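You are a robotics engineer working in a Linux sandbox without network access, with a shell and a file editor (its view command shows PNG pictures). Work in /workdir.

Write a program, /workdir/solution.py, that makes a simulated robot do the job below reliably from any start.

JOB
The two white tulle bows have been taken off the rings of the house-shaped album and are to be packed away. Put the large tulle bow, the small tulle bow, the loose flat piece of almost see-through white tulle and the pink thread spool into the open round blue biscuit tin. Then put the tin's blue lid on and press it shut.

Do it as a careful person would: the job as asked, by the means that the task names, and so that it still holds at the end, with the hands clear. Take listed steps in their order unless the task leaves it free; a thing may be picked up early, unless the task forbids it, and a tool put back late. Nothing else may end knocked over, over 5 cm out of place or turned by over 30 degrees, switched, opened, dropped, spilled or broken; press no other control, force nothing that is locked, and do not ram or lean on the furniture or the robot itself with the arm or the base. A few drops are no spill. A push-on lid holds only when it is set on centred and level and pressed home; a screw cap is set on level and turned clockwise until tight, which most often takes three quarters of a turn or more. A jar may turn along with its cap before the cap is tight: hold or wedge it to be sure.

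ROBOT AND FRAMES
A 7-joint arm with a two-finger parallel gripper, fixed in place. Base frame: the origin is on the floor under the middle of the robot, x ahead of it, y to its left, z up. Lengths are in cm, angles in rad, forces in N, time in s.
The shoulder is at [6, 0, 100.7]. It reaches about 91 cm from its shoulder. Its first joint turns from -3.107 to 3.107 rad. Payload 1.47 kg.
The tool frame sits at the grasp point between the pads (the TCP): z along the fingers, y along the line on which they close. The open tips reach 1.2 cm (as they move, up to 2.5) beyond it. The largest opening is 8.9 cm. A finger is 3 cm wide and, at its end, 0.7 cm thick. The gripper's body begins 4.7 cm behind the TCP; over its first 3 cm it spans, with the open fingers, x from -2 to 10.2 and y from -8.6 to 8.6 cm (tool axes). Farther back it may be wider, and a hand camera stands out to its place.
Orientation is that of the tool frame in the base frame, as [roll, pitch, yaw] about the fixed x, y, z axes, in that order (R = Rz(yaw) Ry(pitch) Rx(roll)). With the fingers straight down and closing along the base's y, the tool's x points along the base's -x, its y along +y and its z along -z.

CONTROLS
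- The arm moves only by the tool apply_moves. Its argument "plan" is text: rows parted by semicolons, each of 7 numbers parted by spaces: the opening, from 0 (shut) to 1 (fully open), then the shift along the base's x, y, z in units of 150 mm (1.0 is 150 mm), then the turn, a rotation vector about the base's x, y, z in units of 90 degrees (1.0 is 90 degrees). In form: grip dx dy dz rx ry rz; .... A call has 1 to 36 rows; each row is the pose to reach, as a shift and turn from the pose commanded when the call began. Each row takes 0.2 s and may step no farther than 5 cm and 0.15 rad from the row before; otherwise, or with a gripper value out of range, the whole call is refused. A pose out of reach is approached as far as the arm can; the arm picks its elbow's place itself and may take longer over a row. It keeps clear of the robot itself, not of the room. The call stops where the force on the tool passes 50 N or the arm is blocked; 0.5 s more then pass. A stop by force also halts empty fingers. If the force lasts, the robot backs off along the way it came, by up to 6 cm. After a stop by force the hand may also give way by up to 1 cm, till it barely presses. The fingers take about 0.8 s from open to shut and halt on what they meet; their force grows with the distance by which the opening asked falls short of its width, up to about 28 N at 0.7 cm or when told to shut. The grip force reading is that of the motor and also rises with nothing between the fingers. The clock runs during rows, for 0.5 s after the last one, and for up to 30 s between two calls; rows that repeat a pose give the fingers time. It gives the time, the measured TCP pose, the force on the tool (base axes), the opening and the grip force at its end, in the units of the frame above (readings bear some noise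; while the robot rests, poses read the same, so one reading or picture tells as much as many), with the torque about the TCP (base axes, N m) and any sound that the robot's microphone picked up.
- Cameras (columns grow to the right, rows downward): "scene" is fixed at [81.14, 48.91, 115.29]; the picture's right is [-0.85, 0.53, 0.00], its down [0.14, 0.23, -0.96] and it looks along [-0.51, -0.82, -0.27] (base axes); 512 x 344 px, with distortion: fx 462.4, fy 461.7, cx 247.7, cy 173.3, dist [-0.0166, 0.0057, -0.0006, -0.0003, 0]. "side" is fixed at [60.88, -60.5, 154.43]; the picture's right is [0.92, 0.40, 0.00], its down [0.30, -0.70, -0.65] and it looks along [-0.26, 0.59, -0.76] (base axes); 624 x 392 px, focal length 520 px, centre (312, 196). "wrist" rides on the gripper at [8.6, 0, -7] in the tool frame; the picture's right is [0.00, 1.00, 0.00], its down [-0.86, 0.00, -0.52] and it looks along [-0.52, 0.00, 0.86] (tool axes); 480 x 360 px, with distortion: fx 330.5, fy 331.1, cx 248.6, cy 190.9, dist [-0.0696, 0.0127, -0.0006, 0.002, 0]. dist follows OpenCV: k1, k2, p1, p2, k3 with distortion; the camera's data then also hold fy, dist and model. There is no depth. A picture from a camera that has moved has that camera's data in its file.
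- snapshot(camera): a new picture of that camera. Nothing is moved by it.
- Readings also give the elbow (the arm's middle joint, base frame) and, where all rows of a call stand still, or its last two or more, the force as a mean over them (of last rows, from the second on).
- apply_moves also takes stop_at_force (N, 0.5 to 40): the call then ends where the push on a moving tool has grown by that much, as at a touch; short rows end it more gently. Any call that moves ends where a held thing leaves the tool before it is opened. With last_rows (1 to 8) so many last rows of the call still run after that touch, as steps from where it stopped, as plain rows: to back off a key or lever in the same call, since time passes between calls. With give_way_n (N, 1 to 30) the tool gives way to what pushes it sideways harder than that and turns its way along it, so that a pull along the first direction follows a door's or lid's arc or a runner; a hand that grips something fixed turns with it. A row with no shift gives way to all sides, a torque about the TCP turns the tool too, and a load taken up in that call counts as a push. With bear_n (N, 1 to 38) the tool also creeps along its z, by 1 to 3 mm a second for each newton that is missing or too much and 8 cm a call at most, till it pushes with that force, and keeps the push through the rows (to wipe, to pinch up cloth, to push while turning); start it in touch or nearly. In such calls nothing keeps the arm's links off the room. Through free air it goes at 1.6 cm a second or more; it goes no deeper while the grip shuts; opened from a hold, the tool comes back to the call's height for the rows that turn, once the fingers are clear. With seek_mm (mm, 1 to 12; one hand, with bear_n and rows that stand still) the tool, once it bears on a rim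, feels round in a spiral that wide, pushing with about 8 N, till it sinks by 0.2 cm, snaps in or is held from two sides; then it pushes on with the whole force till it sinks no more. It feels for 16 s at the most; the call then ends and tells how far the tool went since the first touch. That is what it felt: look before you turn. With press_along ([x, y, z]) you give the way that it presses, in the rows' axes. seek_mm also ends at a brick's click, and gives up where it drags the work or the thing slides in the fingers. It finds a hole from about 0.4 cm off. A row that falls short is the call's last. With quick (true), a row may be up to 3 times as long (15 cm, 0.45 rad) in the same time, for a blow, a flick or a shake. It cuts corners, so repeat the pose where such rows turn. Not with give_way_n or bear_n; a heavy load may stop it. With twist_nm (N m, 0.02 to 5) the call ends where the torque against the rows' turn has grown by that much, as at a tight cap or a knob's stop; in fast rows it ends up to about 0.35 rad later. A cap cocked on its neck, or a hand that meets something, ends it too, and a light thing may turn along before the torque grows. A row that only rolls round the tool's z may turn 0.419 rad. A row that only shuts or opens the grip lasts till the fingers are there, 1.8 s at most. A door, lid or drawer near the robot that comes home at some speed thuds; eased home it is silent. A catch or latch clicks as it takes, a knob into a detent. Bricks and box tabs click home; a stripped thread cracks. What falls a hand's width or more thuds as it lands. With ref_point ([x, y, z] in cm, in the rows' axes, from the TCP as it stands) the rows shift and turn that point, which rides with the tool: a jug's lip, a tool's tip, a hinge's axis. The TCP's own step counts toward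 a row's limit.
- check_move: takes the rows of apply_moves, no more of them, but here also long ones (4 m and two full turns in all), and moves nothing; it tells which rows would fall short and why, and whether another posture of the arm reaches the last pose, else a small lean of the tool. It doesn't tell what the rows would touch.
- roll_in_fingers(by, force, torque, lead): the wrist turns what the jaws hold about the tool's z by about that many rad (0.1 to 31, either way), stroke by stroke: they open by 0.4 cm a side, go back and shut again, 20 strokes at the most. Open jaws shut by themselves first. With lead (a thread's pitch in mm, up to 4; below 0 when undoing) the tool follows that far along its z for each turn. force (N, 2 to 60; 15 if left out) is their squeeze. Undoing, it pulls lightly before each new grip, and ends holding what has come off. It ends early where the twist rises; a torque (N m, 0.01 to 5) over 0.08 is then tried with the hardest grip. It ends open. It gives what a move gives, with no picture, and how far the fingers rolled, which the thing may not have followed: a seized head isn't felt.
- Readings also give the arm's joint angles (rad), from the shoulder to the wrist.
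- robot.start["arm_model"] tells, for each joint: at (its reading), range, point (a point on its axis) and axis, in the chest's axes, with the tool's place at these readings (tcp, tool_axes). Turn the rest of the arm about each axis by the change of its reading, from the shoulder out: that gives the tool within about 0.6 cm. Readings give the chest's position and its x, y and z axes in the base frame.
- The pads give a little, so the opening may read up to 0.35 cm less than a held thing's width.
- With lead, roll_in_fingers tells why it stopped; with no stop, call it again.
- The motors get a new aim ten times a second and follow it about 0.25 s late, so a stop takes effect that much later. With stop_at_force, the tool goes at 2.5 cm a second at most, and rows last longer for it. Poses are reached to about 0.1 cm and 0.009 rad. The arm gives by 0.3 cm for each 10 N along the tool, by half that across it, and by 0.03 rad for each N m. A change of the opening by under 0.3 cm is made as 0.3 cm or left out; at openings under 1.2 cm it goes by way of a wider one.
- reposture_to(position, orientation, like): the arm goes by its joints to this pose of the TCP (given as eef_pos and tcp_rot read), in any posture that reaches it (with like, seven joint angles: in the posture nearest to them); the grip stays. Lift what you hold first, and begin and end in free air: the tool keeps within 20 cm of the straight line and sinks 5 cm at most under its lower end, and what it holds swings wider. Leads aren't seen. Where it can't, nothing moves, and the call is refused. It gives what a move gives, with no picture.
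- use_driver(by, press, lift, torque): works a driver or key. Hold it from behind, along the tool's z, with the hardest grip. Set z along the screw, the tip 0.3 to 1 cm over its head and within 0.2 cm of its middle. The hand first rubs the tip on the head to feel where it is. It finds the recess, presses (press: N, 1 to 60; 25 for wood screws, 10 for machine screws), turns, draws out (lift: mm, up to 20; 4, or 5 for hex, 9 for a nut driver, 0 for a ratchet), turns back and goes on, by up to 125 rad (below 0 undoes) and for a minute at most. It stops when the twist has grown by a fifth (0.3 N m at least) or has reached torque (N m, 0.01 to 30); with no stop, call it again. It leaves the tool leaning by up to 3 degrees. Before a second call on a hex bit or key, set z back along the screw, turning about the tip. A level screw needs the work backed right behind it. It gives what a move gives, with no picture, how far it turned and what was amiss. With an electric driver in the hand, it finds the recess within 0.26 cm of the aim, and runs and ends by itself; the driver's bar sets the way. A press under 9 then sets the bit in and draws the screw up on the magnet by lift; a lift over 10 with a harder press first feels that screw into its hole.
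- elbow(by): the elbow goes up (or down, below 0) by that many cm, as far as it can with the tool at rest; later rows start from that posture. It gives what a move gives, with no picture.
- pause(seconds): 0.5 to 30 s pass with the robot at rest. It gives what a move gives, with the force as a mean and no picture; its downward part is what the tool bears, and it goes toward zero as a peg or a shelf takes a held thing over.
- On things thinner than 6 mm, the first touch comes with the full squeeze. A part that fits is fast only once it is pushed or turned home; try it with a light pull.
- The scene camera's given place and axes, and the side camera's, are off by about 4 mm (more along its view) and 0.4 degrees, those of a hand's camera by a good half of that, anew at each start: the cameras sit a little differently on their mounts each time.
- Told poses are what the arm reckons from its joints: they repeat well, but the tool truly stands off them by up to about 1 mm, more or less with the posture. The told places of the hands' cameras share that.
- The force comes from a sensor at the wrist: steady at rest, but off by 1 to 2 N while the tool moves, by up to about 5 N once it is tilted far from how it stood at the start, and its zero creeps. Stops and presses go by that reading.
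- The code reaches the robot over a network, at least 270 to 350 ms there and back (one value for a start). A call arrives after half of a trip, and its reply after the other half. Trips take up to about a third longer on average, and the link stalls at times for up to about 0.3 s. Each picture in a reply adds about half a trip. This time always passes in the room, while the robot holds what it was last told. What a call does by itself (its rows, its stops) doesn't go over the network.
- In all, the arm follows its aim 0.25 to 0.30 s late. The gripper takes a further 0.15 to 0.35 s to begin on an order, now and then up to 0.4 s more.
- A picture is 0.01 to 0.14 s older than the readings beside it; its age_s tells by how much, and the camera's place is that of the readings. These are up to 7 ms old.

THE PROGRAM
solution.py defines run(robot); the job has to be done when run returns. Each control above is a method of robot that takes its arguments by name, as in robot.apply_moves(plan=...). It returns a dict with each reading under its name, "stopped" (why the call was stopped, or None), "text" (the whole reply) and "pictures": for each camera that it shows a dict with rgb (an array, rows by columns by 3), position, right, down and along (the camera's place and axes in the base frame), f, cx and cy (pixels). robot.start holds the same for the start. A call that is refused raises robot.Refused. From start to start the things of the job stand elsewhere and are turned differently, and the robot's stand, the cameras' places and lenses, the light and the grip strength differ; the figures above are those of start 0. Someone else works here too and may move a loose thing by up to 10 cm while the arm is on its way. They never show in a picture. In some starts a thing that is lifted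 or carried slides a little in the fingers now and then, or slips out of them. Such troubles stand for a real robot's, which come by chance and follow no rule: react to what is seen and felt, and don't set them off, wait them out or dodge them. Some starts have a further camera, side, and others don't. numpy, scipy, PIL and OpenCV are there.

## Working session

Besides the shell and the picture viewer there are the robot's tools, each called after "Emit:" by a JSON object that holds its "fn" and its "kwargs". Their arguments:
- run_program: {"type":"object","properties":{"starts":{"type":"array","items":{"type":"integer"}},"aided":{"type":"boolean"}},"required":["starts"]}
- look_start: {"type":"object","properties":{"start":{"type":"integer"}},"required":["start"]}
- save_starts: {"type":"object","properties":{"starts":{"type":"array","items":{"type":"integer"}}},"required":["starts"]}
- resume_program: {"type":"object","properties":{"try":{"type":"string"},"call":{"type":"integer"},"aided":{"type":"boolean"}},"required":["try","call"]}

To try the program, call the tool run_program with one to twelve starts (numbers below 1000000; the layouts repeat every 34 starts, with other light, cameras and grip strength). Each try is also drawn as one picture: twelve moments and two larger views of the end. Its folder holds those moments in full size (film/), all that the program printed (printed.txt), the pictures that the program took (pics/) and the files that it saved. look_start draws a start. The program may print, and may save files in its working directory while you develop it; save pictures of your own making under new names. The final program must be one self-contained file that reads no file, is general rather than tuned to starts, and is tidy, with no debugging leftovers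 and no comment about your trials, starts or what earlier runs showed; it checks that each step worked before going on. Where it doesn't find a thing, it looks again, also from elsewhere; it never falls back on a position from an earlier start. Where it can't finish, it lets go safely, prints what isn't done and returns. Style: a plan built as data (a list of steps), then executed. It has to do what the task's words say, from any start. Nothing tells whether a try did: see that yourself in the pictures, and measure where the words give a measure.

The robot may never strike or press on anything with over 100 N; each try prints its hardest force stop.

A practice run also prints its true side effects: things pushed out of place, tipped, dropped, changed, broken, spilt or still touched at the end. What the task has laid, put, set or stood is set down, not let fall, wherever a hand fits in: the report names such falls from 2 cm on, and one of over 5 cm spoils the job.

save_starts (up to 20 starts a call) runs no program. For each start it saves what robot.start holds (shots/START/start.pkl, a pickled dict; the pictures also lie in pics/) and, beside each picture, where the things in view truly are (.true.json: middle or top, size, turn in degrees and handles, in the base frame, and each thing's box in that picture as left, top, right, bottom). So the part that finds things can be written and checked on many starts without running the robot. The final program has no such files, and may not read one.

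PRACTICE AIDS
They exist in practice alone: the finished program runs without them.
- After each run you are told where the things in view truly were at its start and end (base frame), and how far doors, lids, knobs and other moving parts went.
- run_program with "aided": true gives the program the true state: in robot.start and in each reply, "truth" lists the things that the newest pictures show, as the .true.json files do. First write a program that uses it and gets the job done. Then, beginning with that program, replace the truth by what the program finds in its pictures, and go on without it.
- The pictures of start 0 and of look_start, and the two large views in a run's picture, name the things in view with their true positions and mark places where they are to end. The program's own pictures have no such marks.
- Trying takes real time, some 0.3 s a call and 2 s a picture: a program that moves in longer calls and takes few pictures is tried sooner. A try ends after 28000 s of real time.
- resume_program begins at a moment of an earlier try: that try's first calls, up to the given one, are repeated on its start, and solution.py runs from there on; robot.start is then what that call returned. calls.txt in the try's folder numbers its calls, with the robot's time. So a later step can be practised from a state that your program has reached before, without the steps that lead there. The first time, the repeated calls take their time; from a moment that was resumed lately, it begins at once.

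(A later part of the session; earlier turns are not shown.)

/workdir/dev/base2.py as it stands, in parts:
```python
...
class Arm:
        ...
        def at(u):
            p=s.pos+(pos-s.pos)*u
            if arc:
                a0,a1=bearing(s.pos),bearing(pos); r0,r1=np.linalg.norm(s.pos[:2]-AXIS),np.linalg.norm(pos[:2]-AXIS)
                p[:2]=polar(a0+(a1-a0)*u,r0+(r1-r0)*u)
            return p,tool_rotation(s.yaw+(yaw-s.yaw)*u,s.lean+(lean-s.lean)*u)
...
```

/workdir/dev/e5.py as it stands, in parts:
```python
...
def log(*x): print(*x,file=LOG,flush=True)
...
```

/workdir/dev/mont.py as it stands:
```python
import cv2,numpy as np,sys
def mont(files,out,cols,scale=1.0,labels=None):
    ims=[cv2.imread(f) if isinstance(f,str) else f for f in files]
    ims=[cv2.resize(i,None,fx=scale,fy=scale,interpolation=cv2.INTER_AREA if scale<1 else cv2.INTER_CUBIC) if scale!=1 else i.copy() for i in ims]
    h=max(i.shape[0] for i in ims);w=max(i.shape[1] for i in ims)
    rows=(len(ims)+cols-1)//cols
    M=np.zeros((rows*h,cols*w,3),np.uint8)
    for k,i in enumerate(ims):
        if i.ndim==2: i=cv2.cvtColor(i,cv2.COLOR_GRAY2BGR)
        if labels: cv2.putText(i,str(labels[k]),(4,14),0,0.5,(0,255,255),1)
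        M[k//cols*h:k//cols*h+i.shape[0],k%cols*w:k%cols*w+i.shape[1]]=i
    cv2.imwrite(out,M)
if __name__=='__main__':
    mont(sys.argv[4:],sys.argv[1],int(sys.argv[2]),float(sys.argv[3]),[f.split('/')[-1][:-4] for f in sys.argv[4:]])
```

View /workdir/dev/m.png

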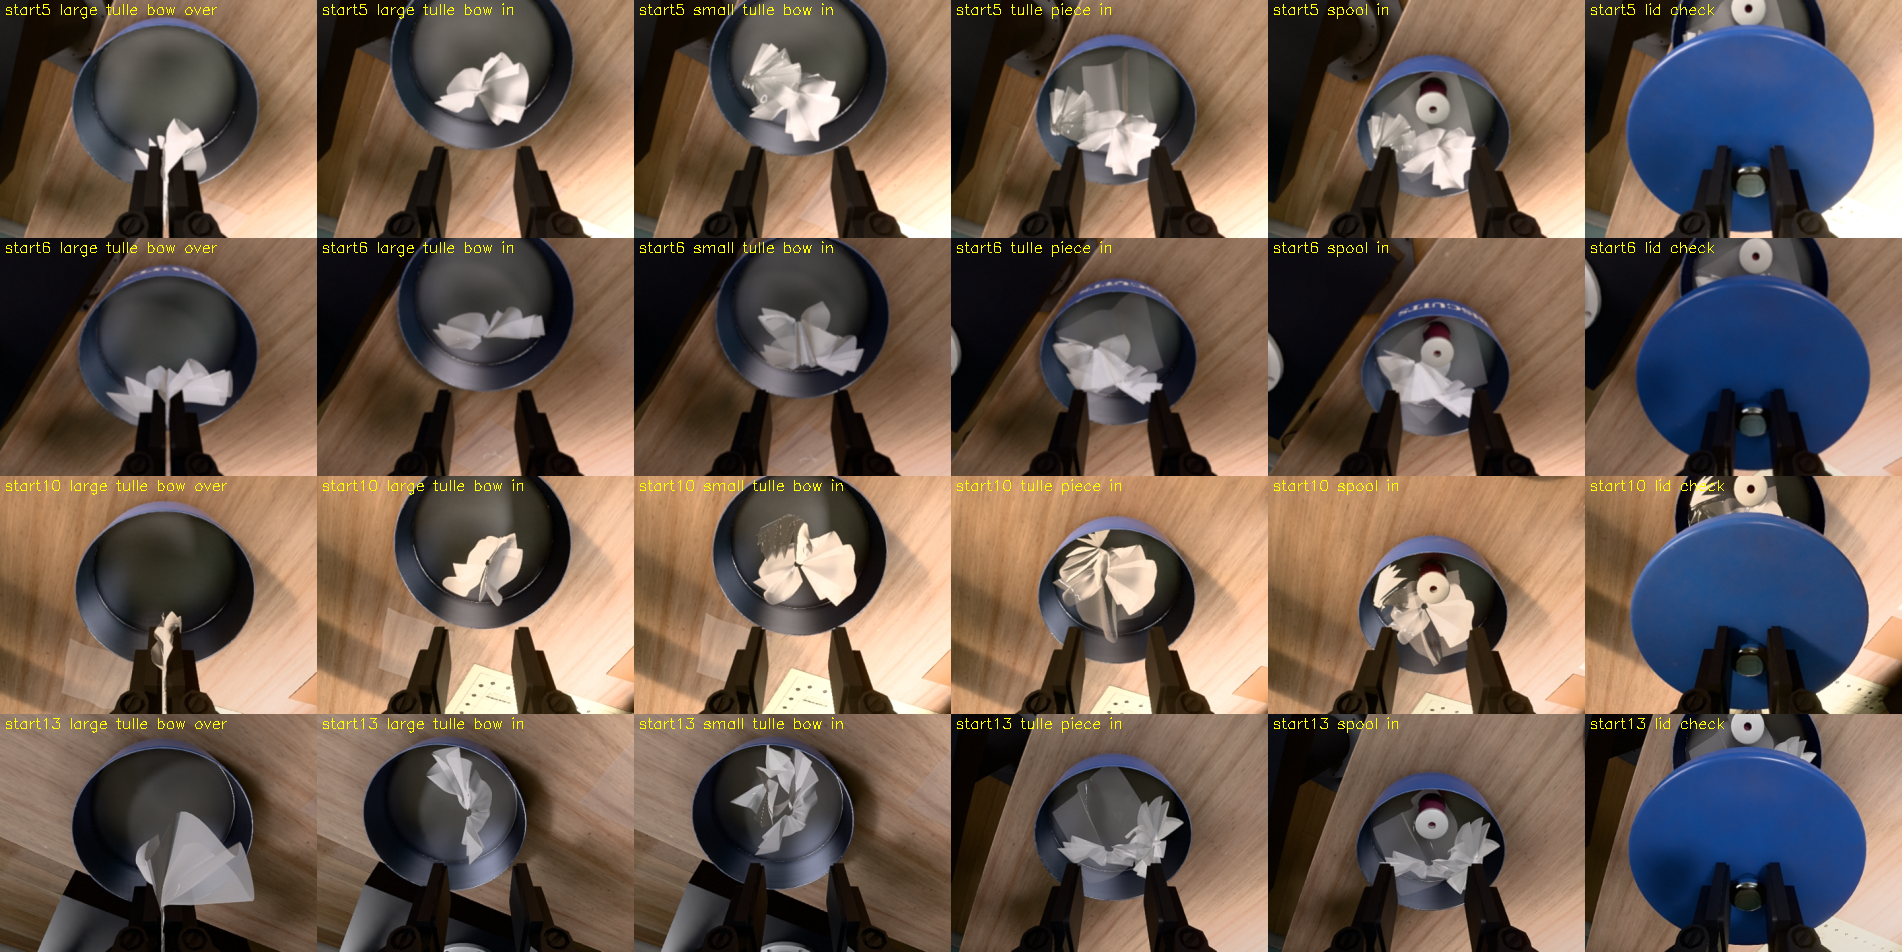

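```bash
cd /workdir/dev; cat > p1_head.py <<'E'
"""Pack two tulle bows, a piece of tulle and a thread spool into a biscuit tin and shut it.

Lengths are in cm, angles in rad, forces in N; places are in the robot's base frame.
"""
from dataclasses import dataclass, field
from functools import cached_property

import cv2
import numpy as np
from scipy.optimize import least_squares
from scipy.spatial.transform import Rotation

# The room and the robot.
TABLE_Z = 76.0
SHOULDER = np.array([6.0, 0.0])
FULL_OPENING = 8.88
UP = np.array([0.0, 0.0, 1.0])

# The things. A profile lists (radius, height over the foot) of the circles that make an outline.
TIN_RADIUS, TIN_HEIGHT, TIN_FLOOR = 6.8, 5.0, 0.4
TIN_PROFILE = ((TIN_RADIUS, 0.0), (TIN_RADIUS, TIN_HEIGHT))
LID_RADIUS, LID_TOP, LID_HEIGHT, LID_SKIRT = 7.1, 1.85, 3.4, 1.4
LID_PROFILE = ((LID_RADIUS, 0.0), (LID_RADIUS, 1.5))
KNOB_WIDTH = 2.1
SPOOL_RADIUS, SPOOL_HEIGHT, THREAD_RADIUS, THREAD_LENGTH = 1.4, 4.3, 1.27, 3.5
TULLE_SIZE = (10.7, 8.2)
BOW_MIDDLE = 1.2
RIM_Z = TABLE_Z + TIN_HEIGHT


def heading(angle):
    return np.array([np.cos(angle), np.sin(angle)])


def bearing(point):
    """Direction of a point as seen from the shoulder."""
    return float(np.arctan2(point[1] - SHOULDER[1], point[0] - SHOULDER[0]))


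def gap(a, b):
    """Distance between two points as seen from above."""
    return float(np.hypot(a[0] - b[0], a[1] - b[1]))


def tip_reach(opening):
    """How far the finger tips reach beyond the TCP at this opening."""
    return float(np.interp(opening, [0.0, 1.0, 3.1, 4.4, 6.4, 8.9], [2.48, 2.54, 2.49, 2.38, 2.0, 1.24]))


def circle(centre, axis, radius, count=48):
    first = np.cross(axis, [1.0, 0.0, 0.0] if abs(axis[0]) < 0.9 else [0.0, 1.0, 0.0])
    first /= np.linalg.norm(first)
    turn = np.linspace(0, 2 * np.pi, count, endpoint=False)[:, None]
    return centre + radius * (np.cos(turn) * first + np.sin(turn) * np.cross(axis, first))


@dataclass
class Round:
    """The tin or the lid: the middle of its foot and its axis."""
    profile: tuple
    at: np.ndarray
    axis: np.ndarray = field(default_factory=UP.copy)

    def outline(self, margin=0.0, count=48):
        return np.vstack([circle(self.at + height * self.axis, self.axis, radius + margin, count)
                          for radius, height in self.profile])


@dataclass
class Loose:
    """A bow, the tulle or the spool: its middle, and the direction and measure of its long side."""
    at: np.ndarray
    angle: float = 0.0
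    length: float = 0.0
    score: float = 0.0
    upright: bool = False


E
cat > p2_view.py <<'E'
# ---------------------------------------------------------------- pictures

class View:
    """A wrist picture with its camera model and a mask of what the hand leaves in sight."""

    FINGER_BOXES = ((1.8, -0.25, 1.1, -2.6, 0.25), (1.9, -0.3, 1.8, -5.0, -2.0), (2.2, -0.6, 4.0, -7.5, -4.0))

    def __init__(self, picture, reading):
        self.rgb = np.asarray(picture["rgb"], np.float32)
        self.position = np.asarray(picture["position"], float)
        self.axes = np.array([picture["right"], picture["down"], picture["along"]], float)
        self.focal = np.array([picture["f"], picture.get("fy", picture["f"])], float)
        self.centre = np.array([picture["cx"], picture["cy"]], float)
        self.distortion = np.asarray(picture.get("dist", np.zeros(5)), float)
        self.free = np.ones(self.rgb.shape[:2], np.float32)
        tool, opening = Rotation.from_euler("xyz", reading["tcp_rot"]), reading["gripper_width"]
        for side in (-1, 1):
            for half, inner, outer, back, front in self.FINGER_BOXES:
                box = [[x, side * (opening / 2 + y), tip_reach(opening) + z]
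                       for x in (-half, half) for y in (inner, outer) for z in (back, front)]
                self.free = self.without(tool.apply(box) + reading["eef_pos"])

    def project(self, points):
        local = (np.asarray(points) - self.position) @ self.axes.T
        depth = np.maximum(local[..., 2], 0.5)
        x, y = local[..., 0] / depth, local[..., 1] / depth
        k1, k2, p1, p2, k3 = self.distortion
        r2 = np.minimum(x * x + y * y, 1.5)
        gain = 1 + r2 * (k1 + r2 * (k2 + r2 * k3))
        bent = [x * gain + 2 * p1 * x * y + p2 * (r2 + 2 * x * x), y * gain + p1 * (r2 + 2 * y * y) + 2 * p2 * x * y]
        return np.stack(bent, -1) * self.focal + self.centre

    def on_plane(self, pixel, z):
        matrix = np.array([[self.focal[0], 0, self.centre[0]], [0, self.focal[1], self.centre[1]], [0, 0, 1]])
        x, y = cv2.undistortPoints(np.array([[pixel]], float), matrix, self.distortion).ravel()
        ray = np.array([x, y, 1.0]) @ self.axes
        return self.position + ray * (z - self.position[2]) / min(ray[2], -0.05)

    def without(self, *bodies):
        """The mask of what is in sight, less the outlines of these convex bodies."""
        mask = self.free.copy()
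        for points in bodies:
            cv2.fillConvexPoly(mask, cv2.convexHull(np.round(self.project(points)).astype(np.int32)), 0.0)
        return mask

    @cached_property
    def coolness(self):
        """Log of blue over red: low on wood, higher on white things, high on the blue paint."""
        return np.log((self.rgb[..., 2] + 4) / (self.rgb[..., 0] + 4))

    @cached_property
    def brightness(self):
        return np.log(self.rgb.mean(2) + 4)

    @cached_property
    def blue(self):
        return ((self.coolness > 0.2) & (self.rgb[..., 2] > self.rgb[..., 0] + 18)).astype(np.float32)

    @cached_property
    def pink(self):
        red, green, blue = np.moveaxis(cv2.GaussianBlur(self.rgb, (0, 0), 0.7), 2, 0)
        mask = (red - green > 0.27 * red + 6) & (blue - green > -0.02 * red) & (red > 1.15 * blue)
        return (mask * self.free).astype(np.uint8)


def sample(image, pixels):
    pixels = pixels.astype(np.float32)
    return cv2.remap(image, pixels[..., 0], pixels[..., 1], cv2.INTER_LINEAR)


class Plan:
    """A level square grid on which pictures are laid over each other, as seen from above."""

    def __init__(self, middle, half, z, cell=0.3):
        self.cell, self.z = cell, z
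        self.corner = np.asarray(middle[:2], float) - half
        steps = np.arange(0, 2 * half, cell)
        x, y = np.meshgrid(self.corner[0] + steps, self.corner[1] + steps)
        self.points = np.dstack([x, y, np.full_like(x, z)])

    def place(self, column, row):
        return np.array([*(self.corner + self.cell * np.array([column, row])), self.z])

    def disc(self, diameter):
        size = 2 * int(diameter / self.cell / 2) + 1
        return cv2.getStructuringElement(cv2.MORPH_ELLIPSE, (size, size))

    def merge(self, views, layers, hidden=()):
        """The mean of layers(view) over the views, steep ones counting most, and where it is known."""
        total, weights = 0.0, 0.0
        for view in views:
            pixels = view.project(self.points)
            rays = self.points - view.position
            weight = (sample(view.without(*hidden), pixels) > 0.99) * (rays[..., 2] ** 2 / (rays ** 2).sum(2)) ** 4
            total = total + np.array([sample(layer, pixels) for layer in layers(view)]) * weight
            weights = weights + weight
        return (total / np.maximum(weights, 1e-9)).astype(np.float32), weights > 0.005

    def peaks(self, score, floor, count=4, apart=4.0):
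        score = score.astype(np.float32)
        for _ in range(count):
            row, column = np.unravel_index(score.argmax(), score.shape)
            if score[row, column] < floor:
                return
            yield column, row
            cv2.circle(score, (int(column), int(row)), int(apart / self.cell), -np.inf, -1)


E
cat > p3_find.py <<'E'
# ---------------------------------------------------------------- finding the things

def outline_edges(view, thing, span, hidden):
    """Look for the colour edge near a round thing's outline, up to span cm to either side.

    Gives the indices of the outline points in sight, their outward normals in the picture,
    the edge pixels, and which of these are strong enough to trust.
    """
    points = thing.outline(count=96)
    pixels = view.project(points)
    index = cv2.convexHull(pixels.astype(np.float32), returnPoints=False).ravel()
    ring = index - index % 96
    along = pixels[ring + (index + 1) % 96] - pixels[ring + (index - 1) % 96]
    normal = along[:, ::-1] * [1, -1] / np.linalg.norm(along, axis=1, keepdims=True)
    normal *= np.sign(((pixels[index] - pixels.mean(0)) * normal).sum(1))[:, None]
    width = max(4.0, span * view.focal[0] / np.linalg.norm(thing.at - view.position))
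    offsets = np.arange(-width, width + 0.25, 0.5)
    lines = pixels[index, None] + offsets[:, None] * normal[:, None]
    clear = sample(view.without(*hidden), lines) > 0.99
    paint = sample(cv2.GaussianBlur(view.rgb[..., 2] - view.rgb[..., 0], (0, 0), 0.8), lines)
    fall = -np.gradient(paint, 0.5, axis=1) * cv2.erode(clear.astype(np.uint8), np.ones((1, 5), np.uint8))
    best = np.clip(fall.argmax(1), 1, len(offsets) - 2)
    before, peak, after = (fall[np.arange(len(best)), best + step] for step in (-1, 0, 1))
    shift = offsets[best] + 0.5 * np.clip(0.5 * (after - before) / np.maximum(2 * peak - before - after, 1e-6), -1, 1)
    seen = clear[:, len(offsets) // 2 - 4:len(offsets) // 2 + 5].all(1)
    edges = pixels[index] + shift[:, None] * normal
    return index[seen], normal[seen], edges[seen], peak[seen] > 4.0


def fit_round(views, thing, freedom=2, hidden=(), spans=(1.2, 0.6, 0.3)):
    """Fit the tin's or the lid's outline: x and y (freedom 2), also z (3), also the tilt (5).

    Gives the fitted thing, the share of its outline in sight that lies on an edge,
    and the number of outline points that do.
    """
    def changed(change):
        change = np.pad(change, (0, 5 - freedom))
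        tilt = Rotation.from_rotvec([change[3] / LID_RADIUS, change[4] / LID_RADIUS, 0.0])
        return Round(thing.profile, thing.at + change[:3], tilt.apply(thing.axis))

    def misses(change):
        points = changed(change).outline(count=96)
        return np.concatenate([((view.project(points[index]) - edges) * normal).sum(1)[strong]
                               for view, (index, normal, edges, strong) in zip(views, found)])

    for span in spans:
        found = [outline_edges(view, thing, span, hidden) for view in views]
        if sum(strong.sum() for *_, strong in found) < 12:
            return thing, 0.0, 0
        result = least_squares(misses, np.zeros(freedom), loss="cauchy", f_scale=max(0.7, 3 * span), max_nfev=20)
        thing = changed(result.x)
    good = int((np.abs(result.fun) < 2.5).sum())
    return thing, good / sum(len(strong) for *_, strong in found), good


def blue_share(views, points, hidden=()):
    """The share of these points, as far as they are in sight, that looks blue."""
    blue = seen = 0.0
    for view in views:
        pixels = view.project(points)[None]
        clear = sample(view.without(*hidden), pixels)
        blue, seen = blue + (sample(view.blue, pixels) * clear).sum(), seen + clear.sum()
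    return blue / max(seen, 1.0)


def ring_places(views, middle, half, z, radius, hidden):
    """Where a circle of this radius, at this height, is cooler in colour inside than outside."""
    plan = Plan(middle, half + radius, z)
    (cool,), known = plan.merge(views, lambda view: [np.clip(view.coolness, -0.8, 0.3)], hidden)
    known = cv2.erode(known.astype(np.uint8), plan.disc(1.5))
    slope = [cv2.Sobel(cv2.GaussianBlur(cool, (0, 0), 0.8), cv2.CV_32F, *order) * known for order in ((1, 0), (0, 1))]
    size = np.maximum(np.hypot(*slope), 0.4)
    steps = np.arange(-int(radius / plan.cell) - 3, int(radius / plan.cell) + 4) * plan.cell
    grid = np.meshgrid(steps, steps)
    ring = np.exp(-((np.hypot(*grid) - radius) / 0.35) ** 2)
    votes = sum(cv2.filter2D(part / size, -1, -ring * axis / radius / ring.sum(), borderType=cv2.BORDER_CONSTANT)
                for part, axis in zip(slope, grid))
    return [plan.place(*peak) for peak in plan.peaks(votes, 0.1)]


def is_tin(views, tin, hidden=()):
    """The tin is blue on its rim or wall and not blue in its mouth."""
    wall = max(blue_share([view], circle(tin.at + height * UP, UP, TIN_RADIUS - 0.03), hidden)
               for view in views for height in (1.0, 2.5, 4.0, TIN_HEIGHT))
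    return wall > 0.08 and blue_share(views, circle(tin.at + TIN_HEIGHT * UP, UP, 3.5), hidden) < 0.4


def find_tin(views, middle, half, hidden=()):
    best, most = None, 20
    for place in ring_places(views, middle, half, RIM_Z, TIN_RADIUS, hidden):
        tin, share, good = fit_round(views, Round(TIN_PROFILE, place - TIN_HEIGHT * UP), hidden=hidden)
        if share > 0.45 and good * share > most and is_tin(views, tin, hidden):
            best, most = tin, good * share
    return best


def find_lid(views, middle, half):
    """Look for the lid on the table, and failing that at the height of the tin's rim."""
    for foot, freedom in ((TABLE_Z, 2), (TABLE_Z + 2, 5), (RIM_Z - 0.5, 5)):
        for place in ring_places(views, middle, half, foot + 1.0, LID_RADIUS, ()):
            lid = Round(LID_PROFILE, place - UP)
            if blue_share(views, circle(place + 0.8 * UP, UP, 4.5)) > 0.7:
                lid, share, good = fit_round(views, lid, freedom)
                if share > 0.6 and good > 30 and TABLE_Z - 1 < lid.at[2] < RIM_Z + 2 and lid.axis[2] > 0.85:
                    return lid
    return None


def spool_match(views, middle, axis):
    """How well the pink in the pictures agrees with the thread of a spool placed like this (0 to 1)."""
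    both = either = 0.0
    for view in views:
        corner = np.round(view.project(middle)).astype(int)
        half = int(4.5 * view.focal[0] / np.linalg.norm(middle - view.position))
        low = np.maximum(corner - half, 0)
        window = np.s_[low[1]:max(corner[1] + half, 0), low[0]:max(corner[0] + half, 0)]
        pink = view.pink[window]
        if pink.size == 0:
            continue
        drawn = np.zeros_like(pink)
        toward = axis * (1 if (view.position - middle) @ axis > 0 else -1)
        for radius, ends, value in ((THREAD_RADIUS, (-THREAD_LENGTH, THREAD_LENGTH), 1),
                                    (SPOOL_RADIUS, (THREAD_LENGTH, SPOOL_HEIGHT), 0)):
            body = np.vstack([circle(middle + toward * end / 2, axis, radius, 16) for end in ends])
            hull = cv2.convexHull(np.round((view.project(body) - low) * 8).astype(np.int32))
            cv2.fillConvexPoly(drawn, hull, value, shift=3)
        drawn &= view.free[window] > 0
        both, either = both + (drawn & pink).sum(), either + (drawn | pink).sum()
    return both / max(either, 1.0)


def fit_spool(views, place, upright, floor):
    """Move a standing or lying spool about until it matches the pictures best."""
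    z = floor + (SPOOL_HEIGHT / 2 if upright else SPOOL_RADIUS)

    def match(state):
        return spool_match(views, np.array([*state[:2], z]), UP if upright else np.array([*heading(state[2]), 0.0]))

    state = max((np.array([*place[:2], angle]) for angle in ([0.0] if upright else np.arange(0, np.pi, 0.4))), key=match)
    score = match(state)
    moves = np.diag([1.0, 1.0, 0.5])[:2 if upright else 3]
    for step in (0.8, 0.8, 0.4, 0.4, 0.2, 0.2, 0.1):
        for move in (*moves, *-moves):
            trial = match(state + step * move)
            if trial > score:
                state, score = state + step * move, trial
    return Loose(np.array([*state[:2], z]), state[2], SPOOL_HEIGHT, score, upright)


def find_spool(views, middle, half, floor=TABLE_Z):
    places = []
    for view in views:
        count, _, stats, centres = cv2.connectedComponentsWithStats(cv2.morphologyEx(view.pink, cv2.MORPH_OPEN, None))
        for blob in range(1, count):
            place = view.on_plane(centres[blob], floor + 2.2)
            area = stats[blob, cv2.CC_STAT_AREA] * (np.linalg.norm(place - view.position) / view.focal[0]) ** 2
            if 0.8 < area < 15 and gap(place, middle) < 1.2 * half:
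                places.append(place)
    best = None
    while places:
        group = max(([p for p in places if gap(p, seed) < 3.0] for seed in places), key=len)
        places = [p for p in places if not any(p is member for member in group)]
        for upright in (True, False):
            spool = fit_spool(views, np.mean(group, 0), upright, floor)
            if spool.score > (best.score if best else 0.45):
                best = spool
    return best


def find_bows(views, middle, half, hidden):
    """Bows are narrow, pleated patches, whiter than the wood all round them. The best come first."""
    plan = Plan(middle, half, TABLE_Z + BOW_MIDDLE)
    (cool, bright), known = plan.merge(views, lambda view: [view.coolness, view.brightness], hidden)
    cool = cv2.medianBlur(cool, 3)
    ground = cv2.erode(np.where(known, cv2.GaussianBlur(np.where(known, cool, 0), (0, 0), 1.0), np.float32(9)), plan.disc(7.5))
    ground = cv2.dilate(np.where(known, ground, np.float32(-9)), plan.disc(7.5))
    lift = np.where(known, cool - ground, 0).astype(np.float32)
    level = np.maximum(0.07, 0.5 * cv2.dilate(cv2.medianBlur(lift, 5), plan.disc(5.0)))
    mask = cv2.morphologyEx((lift > level).astype(np.uint8), cv2.MORPH_CLOSE, plan.disc(1.0))
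    count, labels = cv2.connectedComponents(cv2.morphologyEx(mask, cv2.MORPH_OPEN, plan.disc(1.0)))
    bows = []
    for blob in range(1, count):
        inside = labels == blob
        area = inside.sum() * plan.cell ** 2
        if not 10 < area < 62:
            continue
        grown = [cv2.dilate(inside.astype(np.uint8), plan.disc(size)) > 0 for size in (1.5, 4.0)]
        around = grown[1] & ~grown[0]
        if known[around].mean() < 0.5:
            continue
        white, around = np.median(cool[inside]), around & known
        contrast = white - np.percentile(cool[around], 70)
        shade = np.percentile(bright[inside], 10) - np.median(bright[around])
        cells = np.argwhere(inside)[:, ::-1].astype(float)
        direction = np.linalg.eigh(np.cov(cells.T))[1][:, 1]
        reach = (cells - cells.mean(0)) @ direction
        centre = cells.mean(0) + direction * (reach.min() + reach.max()) / 2
        length = np.ptp(reach) * plan.cell
        b = Loose(plan.place(*centre), np.arctan2(direction[1], direction[0]), length, contrast * np.sqrt(area))
        b.dbg = dict(area=area, white=white, contrast=contrast, shade=shade)
        if contrast > 0.06 and white < 0.2 and shade > -0.75 and 4.5 < length < 14:
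            bows.append(b)
    return sorted(bows, key=lambda bow: -bow.score)


def find_tulle(views, middle, half, hidden):
    """The tulle is a rectangle that is a little cooler in colour than the wood along each of its edges."""
    plan = Plan(middle, half, TABLE_Z + 0.2, 0.33)
    (cool, bright), known = plan.merge(views, lambda view: [view.coolness, view.brightness], hidden)
    size, weight = cool.shape[::-1], known.astype(np.float32)
    best, turned = np.full(cool.shape, -1.0, np.float32), np.zeros(cool.shape)
    for angle in np.arange(0, np.pi, np.pi / 24):
        steps = []
        for outward, depth, length in ((heading(angle), *TULLE_SIZE), (heading(angle + np.pi / 2), *TULLE_SIZE[::-1])):
            grid = np.dstack(np.meshgrid(*[np.arange(-15, 16) * plan.cell] * 2))
            band = (np.abs(grid @ outward) < 0.5) & (np.abs(grid @ [-outward[1], outward[0]]) < 0.4 * length)
            band = band.astype(np.float32) / band.sum()
            cover = cv2.filter2D(weight, -1, band, borderType=cv2.BORDER_CONSTANT)
            mean = cv2.filter2D(cool * weight, -1, band, borderType=cv2.BORDER_CONSTANT) / np.maximum(cover, 0.01)
            mean[cover < 0.3] = np.nan
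            for side in (-1, 1):
                inner, outer = (cv2.warpAffine(mean, np.c_[np.eye(2), -side * outward * offset / plan.cell], size,
                                               flags=cv2.INTER_NEAREST, borderValue=np.nan)
                                for offset in (depth / 2 - 0.9, depth / 2 + 0.9))
                steps.append(inner - outer)
        steps = np.sort(steps, axis=0)
        score = np.where(np.isnan(steps[3]), 0.8, 1.0) * np.nan_to_num(0.7 * steps[0] + 0.3 * steps[1], nan=-1.0)
        score[np.isnan(steps[2]) | (steps[0] < 0.012) | (steps[1] > 0.22)] = -1.0
        turned[score > best] = angle
        best = np.maximum(best, score)
    out = []
    for column, row in plan.peaks(best, 0.015, count=6):
        tulle = Loose(plan.place(column, row), turned[row, column], TULLE_SIZE[0], best[row, column])
        offset = (plan.points - tulle.at)[..., :2]
        depth = np.minimum(*(extent / 2 - np.abs(offset @ heading(tulle.angle + turn))
                             for extent, turn in zip(TULLE_SIZE, (0, np.pi / 2))))
        inside, around = known & (depth > 0.7), known & (depth < -0.5) & (depth > -2.0)
        lift = np.percentile(cool[inside], [15, 85]) - np.median(cool[around])
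        shade = np.percentile(bright[inside], [5, 50]) - np.median(bright[around])
        tulle.dbg = np.round([*lift, *shade], 2)
        out.append(tulle)
    return out


E
cat > ev.py <<'E'
import pickle,glob,sys,time
exec(open('p1_head.py').read()+open('p2_view.py').read()+open('p3_find.py').read())
from mont import mont
np.set_printoptions(precision=2,suppress=True,linewidth=200)
def load(run):
    d=pickle.load(open(run+'/data.pkl','rb'))
    d['shots']=[s for s in d['shots'] if s['cam']=='wrist']
    for s in d['shots']: s['view']=View(s['pic'],s)
    return d
def tr(s,n): return np.array(s['truth'][n]['centre'])
E
cat > ev1.py <<'E'
from ev import *
for run in sorted(glob.glob('../runs/006_*')):
    d=load(run); S=d['shots'][9]; V=[s['view'] for s in d['shots'][:10]]; mid=np.array([42,12.]); t0=time.time()
    tin=find_tin(V,mid,52); t1=time.time(); lid=find_lid(V,mid,52); t2=time.time(); sp=find_spool(V,mid,52); t3=time.time()
    hid=[x.outline(.6) for x in (tin,lid) if x]
    bows=find_bows(V,mid,56,hid); t4=time.time(); tu=find_tulle(V,mid,56,hid); t5=time.time()
    e=lambda x,n: None if x is None else (x.at-tr(S,n))[:2]
    print(run[12:],'tin',e(tin,'biscuit tin'),'lid',e(lid,'lid'),'spool',e(sp,'thread spool'),sp and (sp.upright,round(sp.score,2)),np.diff([t0,t1,t2,t3,t4,t5]))
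    for b in bows:
        n=min(('large tulle bow','small tulle bow'),key=lambda n:gap(b.at,tr(S,n)))
        print('    bow',n[:5] if gap(b.at,tr(S,n))<3 else 'FALSE',e(b,n),np.array([b.angle,b.length,b.score,*b.dbg.values()]))
    print('    tulle',*[f"{e(t,'tulle piece')} {t.score:.3f} {t.dbg};" for t in tu[:3]])
E
python3 ev1.py
```

```text
start0 tin [0.01 0.12] lid [0.18 0.13] spool [-0.28  0.12] (True, np.float64(0.68)) [0.48 0.22 0.15 0.25 0.92]
    bow FALSE [-47.34  10.3 ] [-2.5  13.02  1.38 47.43 -0.67  0.2   0.22]
    bow small [-0.01 -0.51] [-2.64  7.84  0.92 34.65 -0.17  0.16 -0.04]
    bow FALSE [-60.64  48.42] [ 3.11  6.31  0.92 15.39 -0.22  0.23 -0.44]
    bow FALSE [-36.61  12.73] [ 2.97  4.88  0.82 13.14 -0.49  0.23 -0.11]
    bow FALSE [  7.17 -12.28] [ 2.44  8.71  0.68 48.15 -0.11  0.1   0.06]
    bow FALSE [-29.56  50.88] [ 0.91  8.58  0.59 24.48 -0.52  0.12  0.03]
    bow FALSE [  0.98 -18.49] [ 2.3   8.94  0.57 31.5  -0.07  0.1   0.07]
    bow large [0.46 0.37] [-2.47  9.84  0.54 30.51 -0.15  0.1   0.02]
    bow FALSE [-35.32  19.25] [ 1.68  8.51  0.46 15.12 -0.42  0.12 -0.35]
    bow FALSE [-15.47  41.61] [ 0.91 11.63  0.45 33.03 -0.69  0.08  0.03]
    bow FALSE [-27.43  65.1 ] [ 1.56  8.4   0.39 26.91 -0.5   0.08  0.05]
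    bow FALSE [-63.33  58.89] [ 0.89 11.29  0.38 34.2  -0.67  0.07  0.04]
    bow FALSE [-35.57  28.96] [ 1.75  7.11  0.31 14.04 -0.34  0.08 -0.11]
    tulle [54.45 24.73] 0.175 [ 0.15  0.38 -1.34  0.31]; [-22.11  22.09] 0.142 [ 0.26  0.48 -0.91 -0.7 ]; [57.42 27.7 ] 0.139 [0.31 0.32 0.29 0.32];
start10 tin [ 0.14 -0.05] lid [0.24 0.11] spool [51.39 18.44] (True, np.float64(0.73)) [0.35 0.23 0.32 0.26 0.98]
    bow FALSE [ 2.79 37.16] [ 2.92  5.82  2.84 17.01 -0.23  0.69  0.25]
    bow FALSE [-43.08  13.3 ] [-3.12 13.5   1.65 40.05 -0.27  0.26 -0.2 ]
    bow FALSE [28.74  0.26] [ 1.53  6.32  1.48 14.58 -0.06  0.39 -0.08]
    bow FALSE [-40.24 -22.16] [-2.85  8.1   1.02 33.21 -0.14  0.18 -0.14]
    bow FALSE [-35.62 -28.  ] [ 2.37  6.79  0.95 18.54 -0.34  0.22 -0.54]
    bow small [ 0.63 -0.42] [ 1.33  7.64  0.92 33.03 -0.23  0.16 -0.16]
    bow FALSE [ 13.81 -11.32] [-3.07  9.63  0.78 53.91 -0.08  0.11  0.07]
    bow FALSE [-5.71 25.72] [ 1.28 10.22  0.76 59.85 -0.53  0.1  -0.  ]
    bow FALSE [ 35.27 -25.98] [ 1.68 11.46  0.71 26.55 -1.1   0.14  0.3 ]
    bow large [0.17 0.39] [ 1.41 10.51  0.71 34.29 -0.16  0.12  0.03]
    bow FALSE [-47.81 -27.03] [ 3.1   8.12  0.55 17.1  -0.25  0.13 -0.47]
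    bow FALSE [ 22.95 -25.93] [-3.14  9.3   0.51 29.61 -0.14  0.09  0.07]
    bow FALSE [-50.72   1.99] [ 2.64 10.61  0.5  13.5  -0.41  0.14 -0.25]
    tulle [21.5 55.3] 0.212 [ 0.38  0.48 -1.61  0.34]; [22.16 59.59] 0.212 [-0.01  0.46 -0.4   0.38]; [-28.33  -8.72] 0.172 [ 0.2   0.45 -1.63 -0.38];
start11 tin [0.2  0.05] lid [0.24 0.13] spool [0.25 0.26] (True, np.float64(0.78)) [0.58 0.21 0.58 0.22 0.94]
    bow FALSE [-43.08   8.25] [-3.12 13.5   1.47 42.84 -0.15  0.22 -0.14]
    bow small [ 0.69 -0.23] [ 1.32  7.87  1.23 34.02 -0.07  0.21 -0.13]
    bow large [0.18 0.47] [ 1.44 10.53  0.96 34.56 -0.07  0.16 -0.1 ]
    bow FALSE [ 14.45 -11.22] [ 2.89 10.5   0.93 58.5  -0.02  0.12  0.06]
    tulle [20.51 55.58] 0.179 [ 0.33  0.38 -1.5   0.34]; [-28.33 -13.06] 0.170 [ 0.47  0.56 -1.23 -0.49]; [ 39.65 -19.99] 0.157 [-0.17  0.26 -1.48  0.18];
start15 tin [-0.16 -0.15] lid [-0.04 -0.  ] spool [-0.   -0.11] (True, np.float64(0.66)) [0.47 0.22 0.38 0.2  0.96]
    bow FALSE [ 3.6 21.8] [ 2.86  9.49  1.99 30.24 -0.09  0.36 -0.12]
    bow FALSE [-34.45 -24.48] [ 2.08  4.69  1.12 10.71 -0.37  0.34  0.21]
    bow small [ 0.2  -0.51] [ 1.26  8.06  0.81 35.91 -0.12  0.14 -0.1 ]
    bow FALSE [-34.69 -15.4 ] [ 0.91  4.79  0.72 12.06 -0.55  0.21 -0.16]
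    bow FALSE [-41.04 -26.13] [ 1.26  6.52  0.57 23.58 -0.16  0.12 -0.45]
    bow FALSE [-38.62 -33.17] [ 2.81 10.82  0.55 40.41 -0.44  0.09 -0.43]
    bow FALSE [-35.18  -5.59] [ 1.4   7.86  0.36 19.26 -0.47  0.08 -0.17]
    bow large [-0.21  1.86] [ 0.92  7.19  0.32 20.16 -0.09  0.07 -0.07]
    tulle [-31.68 -12.73] 0.170 [ 0.19  0.4  -1.61 -0.52]; [20.13 53.27] 0.158 [ 0.15  0.39 -1.26  0.31]; [21.12 58.88] 0.142 [0.29 0.3  0.06 0.3 ];
start22 tin [ 0.07 -0.27] lid [ 0.15 -0.18] spool [ 0.21 -0.16] (True, np.float64(0.6)) [0.49 0.22 0.16 0.22 0.98]
    bow FALSE [ 2.5  24.53] [ 2.19 13.92  2.54 48.06 -0.16  0.37 -0.01]
    bow FALSE [-40.79 -21.11] [ 1.29  7.51  1.47 23.76 -0.2   0.3  -0.17]
    bow small [ 0.44 -0.6 ] [ 1.3   8.11  1.24 34.74 -0.16  0.21 -0.18]
    bow large [0.26 0.27] [ 1.37 10.24  0.87 31.23 -0.17  0.16 -0.21]
    bow FALSE [-41.24  -2.47] [ 1.67 11.73  0.74 24.21 -0.24  0.15 -0.19]
    bow FALSE [-54.29   1.5 ] [ 2.66 11.81  0.53 20.07 -0.13  0.12  0.13]
    bow FALSE [ 31.   -11.53] [ 1.91  6.66  0.45 11.79 -1.27  0.13 -0.12]
    bow FALSE [-48.3  -40.55] [ 1.59  8.11  0.32 15.39 -1.72  0.08  0.06]
    bow FALSE [-64.96  17.48] [ 1.37  8.3   0.32 25.65 -0.3   0.06 -0.08]
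    bow FALSE [-35.43   9.06] [ 2.59  5.82  0.31 10.08 -0.49  0.1  -0.18]
    tulle [-44.22 -18.62] 0.212 [0.19 0.7  0.   0.29]; [-37.29  -7.73] 0.172 [0.27 0.33 0.03 0.25]; [21.45 54.31] 0.171 [ 0.05  0.38 -1.57  0.29];
start26 tin [-0.26 -0.13] lid [-0.23  0.03] spool [-0.32  0.17] (True, np.float64(0.69)) [0.49 0.24 0.52 0.25 0.99]
    bow FALSE [ 2.59 37.53] [-3.12  6.    2.22 15.57 -0.19  0.56  0.45]
    bow FALSE [ 35.61 -27.56] [ 1.49 12.56  2.16 25.74 -1.02  0.43  0.26]
    bow FALSE [28.9   0.86] [ 1.56  5.7   1.48 13.68 -0.03  0.4  -0.06]
    bow small [ 0.29 -0.22] [ 1.33  7.71  1.14 32.94 -0.15  0.2  -0.12]
    bow large [-0.17  0.66] [ 1.43 10.06  0.85 32.94 -0.14  0.15 -0.06]
    bow FALSE [ 13.87 -10.91] [ 3.11  9.22  0.83 55.35 -0.07  0.11  0.07]
    bow FALSE [-51.9  -30.07] [ 1.05  9.23  0.67 15.21 -0.86  0.17  0.02]
    bow FALSE [-45.29 -40.1 ] [ 1.55  9.6   0.39 12.06 -1.42  0.11  0.08]
    bow FALSE [-42.64  15.42] [ 1.54  5.4   0.38 11.88 -0.4   0.11  0.16]
    bow FALSE [-37.91  -1.98] [ 0.88  7.11  0.33 25.2  -0.17  0.07 -0.38]
    bow FALSE [-37.39 -54.64] [-2.89  4.95  0.28 11.34 -1.79  0.08  0.1 ]
    tulle [20.84 56.29] 0.219 [ 0.21  0.38 -1.4   0.32]; [-27.67  -7.07] 0.168 [ 0.27  0.51 -1.55 -0.62]; [ 49.55 -16.64] 0.166 [0.2  0.86 0.2  0.77];
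start27 tin [-0.3   0.13] lid [-0.22  0.09] spool [ 63.35 -56.42] (True, np.float64(0.67)) [0.44 0.22 0.7  0.25 0.95]
    bow FALSE [ 2.61 36.98] [-2.91  6.13  1.96 19.35 -0.05  0.45  0.26]
    bow FALSE [-43.29  13.23] [-3.11 12.91  1.3  42.12 -0.05  0.2  -0.28]
    bow small [-0.04 -0.18] [ 1.31  7.66  1.25 32.31 -0.05  0.22 -0.14]
    bow large [-0.3   0.66] [ 1.41 10.46  1.13 31.86 -0.03  0.2  -0.07]
    bow FALSE [-35.6  -27.84] [ 2.3   6.8   0.78 16.47 -0.14  0.19 -0.51]
    bow FALSE [ 13.23 -10.83] [-3.09  8.92  0.7  50.67 -0.03  0.1   0.06]
    bow FALSE [ 20.92 -53.05] [ 2.79  7.89  0.68 12.15  0.02  0.19 -0.61]
    bow FALSE [-42.45  15.57] [ 1.51  5.69  0.32 11.79 -0.19  0.09  0.17]
    bow FALSE [-37.47 -54.79] [ 2.9   4.8   0.2  10.08 -0.86  0.06 -0.06]
    tulle [20.51 55.96] 0.218 [ 0.35  0.37 -1.41  0.33]; [-29.32  -7.4 ] 0.170 [ 0.5   0.68 -0.9  -0.29]; [-26.02   0.19] 0.169 [-0.14  1.11 -1.26 -0.73];
start29 tin [0.08 0.07] lid [0.12 0.28] spool [0.02 0.23] (True, np.float64(0.59)) [0.51 0.27 0.18 0.31 1.07]
    bow FALSE [-33.35  -3.99] [ 1.8   9.02  1.39 27.45 -0.56  0.27 -0.05]
    bow small [0.57 0.08] [ 1.31  8.17  1.   35.64 -0.13  0.17 -0.23]
    bow FALSE [ 14.17 -10.67] [ 3.09  9.41  0.93 58.14 -0.05  0.12  0.09]
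    bow FALSE [-34.94   4.36] [ 1.49  7.04  0.93 15.66 -0.48  0.23  0.33]
    bow FALSE [14.59 -3.19] [-3.09  9.2   0.85 55.98 -0.08  0.11  0.06]
    bow large [0.12 0.72] [ 1.43 10.27  0.82 35.28 -0.13  0.14 -0.1 ]
    bow FALSE [ 1.34 38.53] [ 2.06  7.11  0.7  13.23 -0.22  0.19 -0.07]
    bow FALSE [-34.29 -14.94] [ 2.06  4.84  0.68 10.89 -0.41  0.21  0.07]
    bow FALSE [-48.39  23.23] [ 1.88 13.58  0.56 32.49 -0.3   0.1   0.13]
    bow FALSE [-48.32 -38.71] [ 1.59 13.81  0.26 17.55 -1.    0.06 -0.2 ]
    bow FALSE [-40.14  -6.2 ] [ 1.68  5.17  0.21 11.52  0.03  0.06 -0.45]
    tulle [21.45 56.34] 0.191 [ 0.33  0.38 -1.56  0.33]; [-32.67  -4.71] 0.170 [ 0.26  0.48 -0.82 -0.18]; [-22.11  10.14] 0.165 [-0.02  0.37 -0.22  0.33];
start31 tin [-0.12 -0.22] lid [ 0.   -0.17] spool [-0.14 -0.38] (True, np.float64(0.52)) [0.5  0.27 0.32 0.25 0.94]
    bow FALSE [ 3.3  39.18] [ 2.33 10.18  2.53 48.33 -0.06  0.36  0.21]
    bow FALSE [29.3   0.19] [ 1.7   7.22  2.31 17.19  0.2   0.56 -0.05]
    bow FALSE [16.86 22.01] [ 2.01  9.1   1.95 21.78 -0.07  0.42 -0.06]
    bow FALSE [-42.92  17.96] [-3.13 13.8   1.86 42.93 -0.11  0.28 -0.15]
    bow FALSE [ 27.8  -14.85] [-3.14  8.4   1.63 17.1  -0.01  0.39  0.47]
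    bow small [ 0.25 -0.5 ] [ 1.36  7.54  1.48 32.22 -0.    0.26 -0.13]
    bow FALSE [28.64  9.92] [ 1.48  4.92  1.47 13.59 -0.07  0.4  -0.39]
    bow large [-0.16  0.38] [ 1.45 10.23  1.45 34.29 -0.    0.25 -0.13]
    bow FALSE [ 34.27 -26.97] [ 1.35 11.16  1.4  22.32 -1.15  0.3   0.81]
    bow FALSE [-35.81 -23.01] [ 2.39  6.59  1.27 18.81 -0.08  0.29 -0.73]
    bow FALSE [ 13.87 -11.1 ] [ 3.09  9.17  1.03 58.05 -0.02  0.13  0.08]
    bow FALSE [14.19 -3.62] [-3.11  9.24  0.92 55.17 -0.06  0.12  0.06]
    bow FALSE [-52.05 -24.72] [ 0.83  7.89  0.44 17.37 -0.22  0.11  0.09]
    bow FALSE [ 22.1  -27.44] [ 2.56 11.32  0.4  29.79 -0.05  0.07 -0.31]
    bow FALSE [-42.43  19.81] [ 1.55  6.    0.33 11.79 -0.31  0.1   0.2 ]
    bow FALSE [-62.18  21.03] [ 1.46  8.06  0.31 23.4  -0.15  0.06 -0.06]
    tulle [20.84 55.68] 0.197 [ 0.35  0.38 -1.43  0.32]; [-26.02  -3.39] 0.172 [ 0.08  0.94 -2.31 -1.01]; [19.85 69.87] 0.167 [-0.07  0.38 -1.4  -0.11];
start4 tin [-0.16 -0.26] lid [-0.1 -0.1] spool [ 0.1  -0.11] (True, np.float64(0.59)) [0.5  0.25 0.35 0.22 0.92]
    bow FALSE [ 3.23 39.5 ] [ 2.17 10.34  2.36 58.86  0.07  0.31  0.05]
    bow FALSE [17.01 22.09] [ 2.    9.09  1.62 21.78  0.08  0.35  0.42]
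    bow FALSE [ 33.92 -26.74] [ 1.53 13.21  1.14 30.24 -0.85  0.21 -0.1 ]
    bow small [ 0.1  -0.29] [ 1.43  7.72  1.09 32.04 -0.    0.19 -0.09]
    bow large [-0.29  0.42] [ 1.44 10.27  0.99 33.75  0.    0.17  0.06]
    bow FALSE [28.53 10.14] [ 1.29  5.32  0.95 14.76 -0.02  0.25 -0.17]
    bow FALSE [ 27.82 -14.75] [ 3.11  8.44  0.94 19.53  0.    0.21 -0.04]
    bow FALSE [-43.25  17.94] [-3.09 12.63  0.92 41.76 -0.    0.14 -0.29]
    bow FALSE [-35.93 -22.96] [ 2.27  6.18  0.71 14.13 -0.1   0.19 -0.42]
    bow FALSE [-42.26  19.8 ] [ 1.59  6.02  0.34 15.3  -0.12  0.09  0.11]
    bow FALSE [-37.88 -49.2 ] [-3.06  4.63  0.34 10.89 -0.92  0.1   0.05]
    bow FALSE [ 22.8  -27.96] [ 2.56  9.9   0.31 26.01 -0.03  0.06 -0.16]
    tulle [20.51 55.35] 0.218 [ 0.33  0.34 -1.17  0.28]; [-28.33  -2.73] 0.173 [ 0.51  0.67 -1.17 -0.58]; [20.51 70.2 ] 0.172 [ 0.13  0.37 -0.69  0.35];
start6 tin [0.14 0.27] lid [0.16 0.35] spool [0.2  0.22] (True, np.float64(0.72)) [0.43 0.22 0.24 0.24 0.94]
    bow FALSE [ 2.77 37.39] [ 3.06  6.95  2.06 18.27 -0.13  0.48  0.45]
    bow FALSE [29.24  0.61] [ 1.71  6.62  1.77 13.14  0.05  0.49 -0.  ]
    bow small [ 0.57 -0.04] [ 1.31  7.97  1.43 33.48 -0.09  0.25 -0.1 ]
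    bow large [0.15 0.81] [ 1.43 10.27  1.21 33.66 -0.09  0.21 -0.1 ]
    bow FALSE [ 13.98 -10.72] [-3.1   9.18  0.97 55.35 -0.06  0.13  0.07]
    bow FALSE [-35.12 -28.09] [ 2.23  6.6   0.64 16.29 -0.32  0.16 -0.69]
    bow FALSE [-58.96   9.25] [-3.09  9.35  0.57 17.91  0.12  0.14 -0.65]
    bow FALSE [-51.97 -30.63] [ 1.25  9.77  0.52 18.36 -0.48  0.12  0.1 ]
    bow FALSE [-52.41  18.08] [ 1.56 10.8   0.49 36.36 -0.49  0.08  0.02]
    bow FALSE [14.7  -3.71] [-2.86  9.32  0.48 44.64 -0.11  0.07  0.04]
    bow FALSE [-62.59  16.43] [ 1.75  7.09  0.31 18.9  -0.37  0.07 -0.05]
    bow FALSE [-42.63  15.72] [ 1.66  4.81  0.31 10.08 -0.39  0.1   0.15]
    bow FALSE [ 36.52 -11.24] [ 1.85  7.17  0.28 13.95 -0.93  0.08 -0.14]
    tulle [21.17 55.96] 0.209 [ 0.36  0.39 -1.42  0.32]; [-27.34  -7.73] 0.174 [ 0.7   0.83 -1.43 -0.67]; [ 50.54 -15.65] 0.164 [0.28 0.73 0.28 0.67];
start9 tin [ 0.18 -0.2 ] lid [ 0.2  -0.17] spool [ 0.23 -0.16] (True, np.float64(0.48)) [0.44 0.23 0.48 0.23 0.94]
    bow FALSE [ 3.18 39.12] [ 2.3  10.59  2.29 47.16 -0.14  0.33  0.11]
    bow FALSE [16.8  21.89] [ 2.02  8.71  1.73 21.24 -0.15  0.38  0.15]
    bow FALSE [ 33.78 -26.52] [ 1.6  13.5   1.59 32.58 -1.1   0.28 -0.15]
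    bow FALSE [28.72  9.84] [ 1.25  5.41  1.45 15.75 -0.14  0.36 -0.21]
    bow FALSE [ 27.52 -14.75] [ 3.12  9.63  1.08 19.98 -0.04  0.24  0.3 ]
    bow small [ 0.38 -0.48] [ 1.42  7.6   0.94 31.05 -0.09  0.17 -0.19]
    bow large [0.14 0.24] [ 1.45 10.5   0.89 34.83 -0.04  0.15  0.03]
    bow FALSE [-58.04  14.01] [-3.07  9.96  0.82 20.52  0.05  0.18 -0.21]
    bow FALSE [-40.01 -38.29] [ 1.65 12.66  0.69 45.45 -0.43  0.1  -0.09]
    bow FALSE [ -1.39 -32.22] [ 1.36 11.45  0.67 41.13 -0.13  0.1   0.08]
    bow FALSE [14.3  -3.49] [-3.13  8.97  0.64 47.52 -0.    0.09  0.05]
    bow FALSE [ 23.02 -26.75] [ 2.63 10.23  0.6  45.45 -0.07  0.09 -0.09]
    bow FALSE [-38.18   1.48] [ 2.46  7.59  0.34 26.46  0.19  0.07 -0.39]
    bow FALSE [-42.32  19.65] [ 1.59  5.71  0.34 11.43 -0.33  0.1   0.12]
    tulle [20.84 55.02] 0.195 [ 0.33  0.36 -1.37  0.29]; [-28.33  -5.04] 0.165 [ 0.26  0.44 -1.01 -0.52]; [20.51 69.54] 0.161 [-0.1   0.36 -1.28 -0.02];
```

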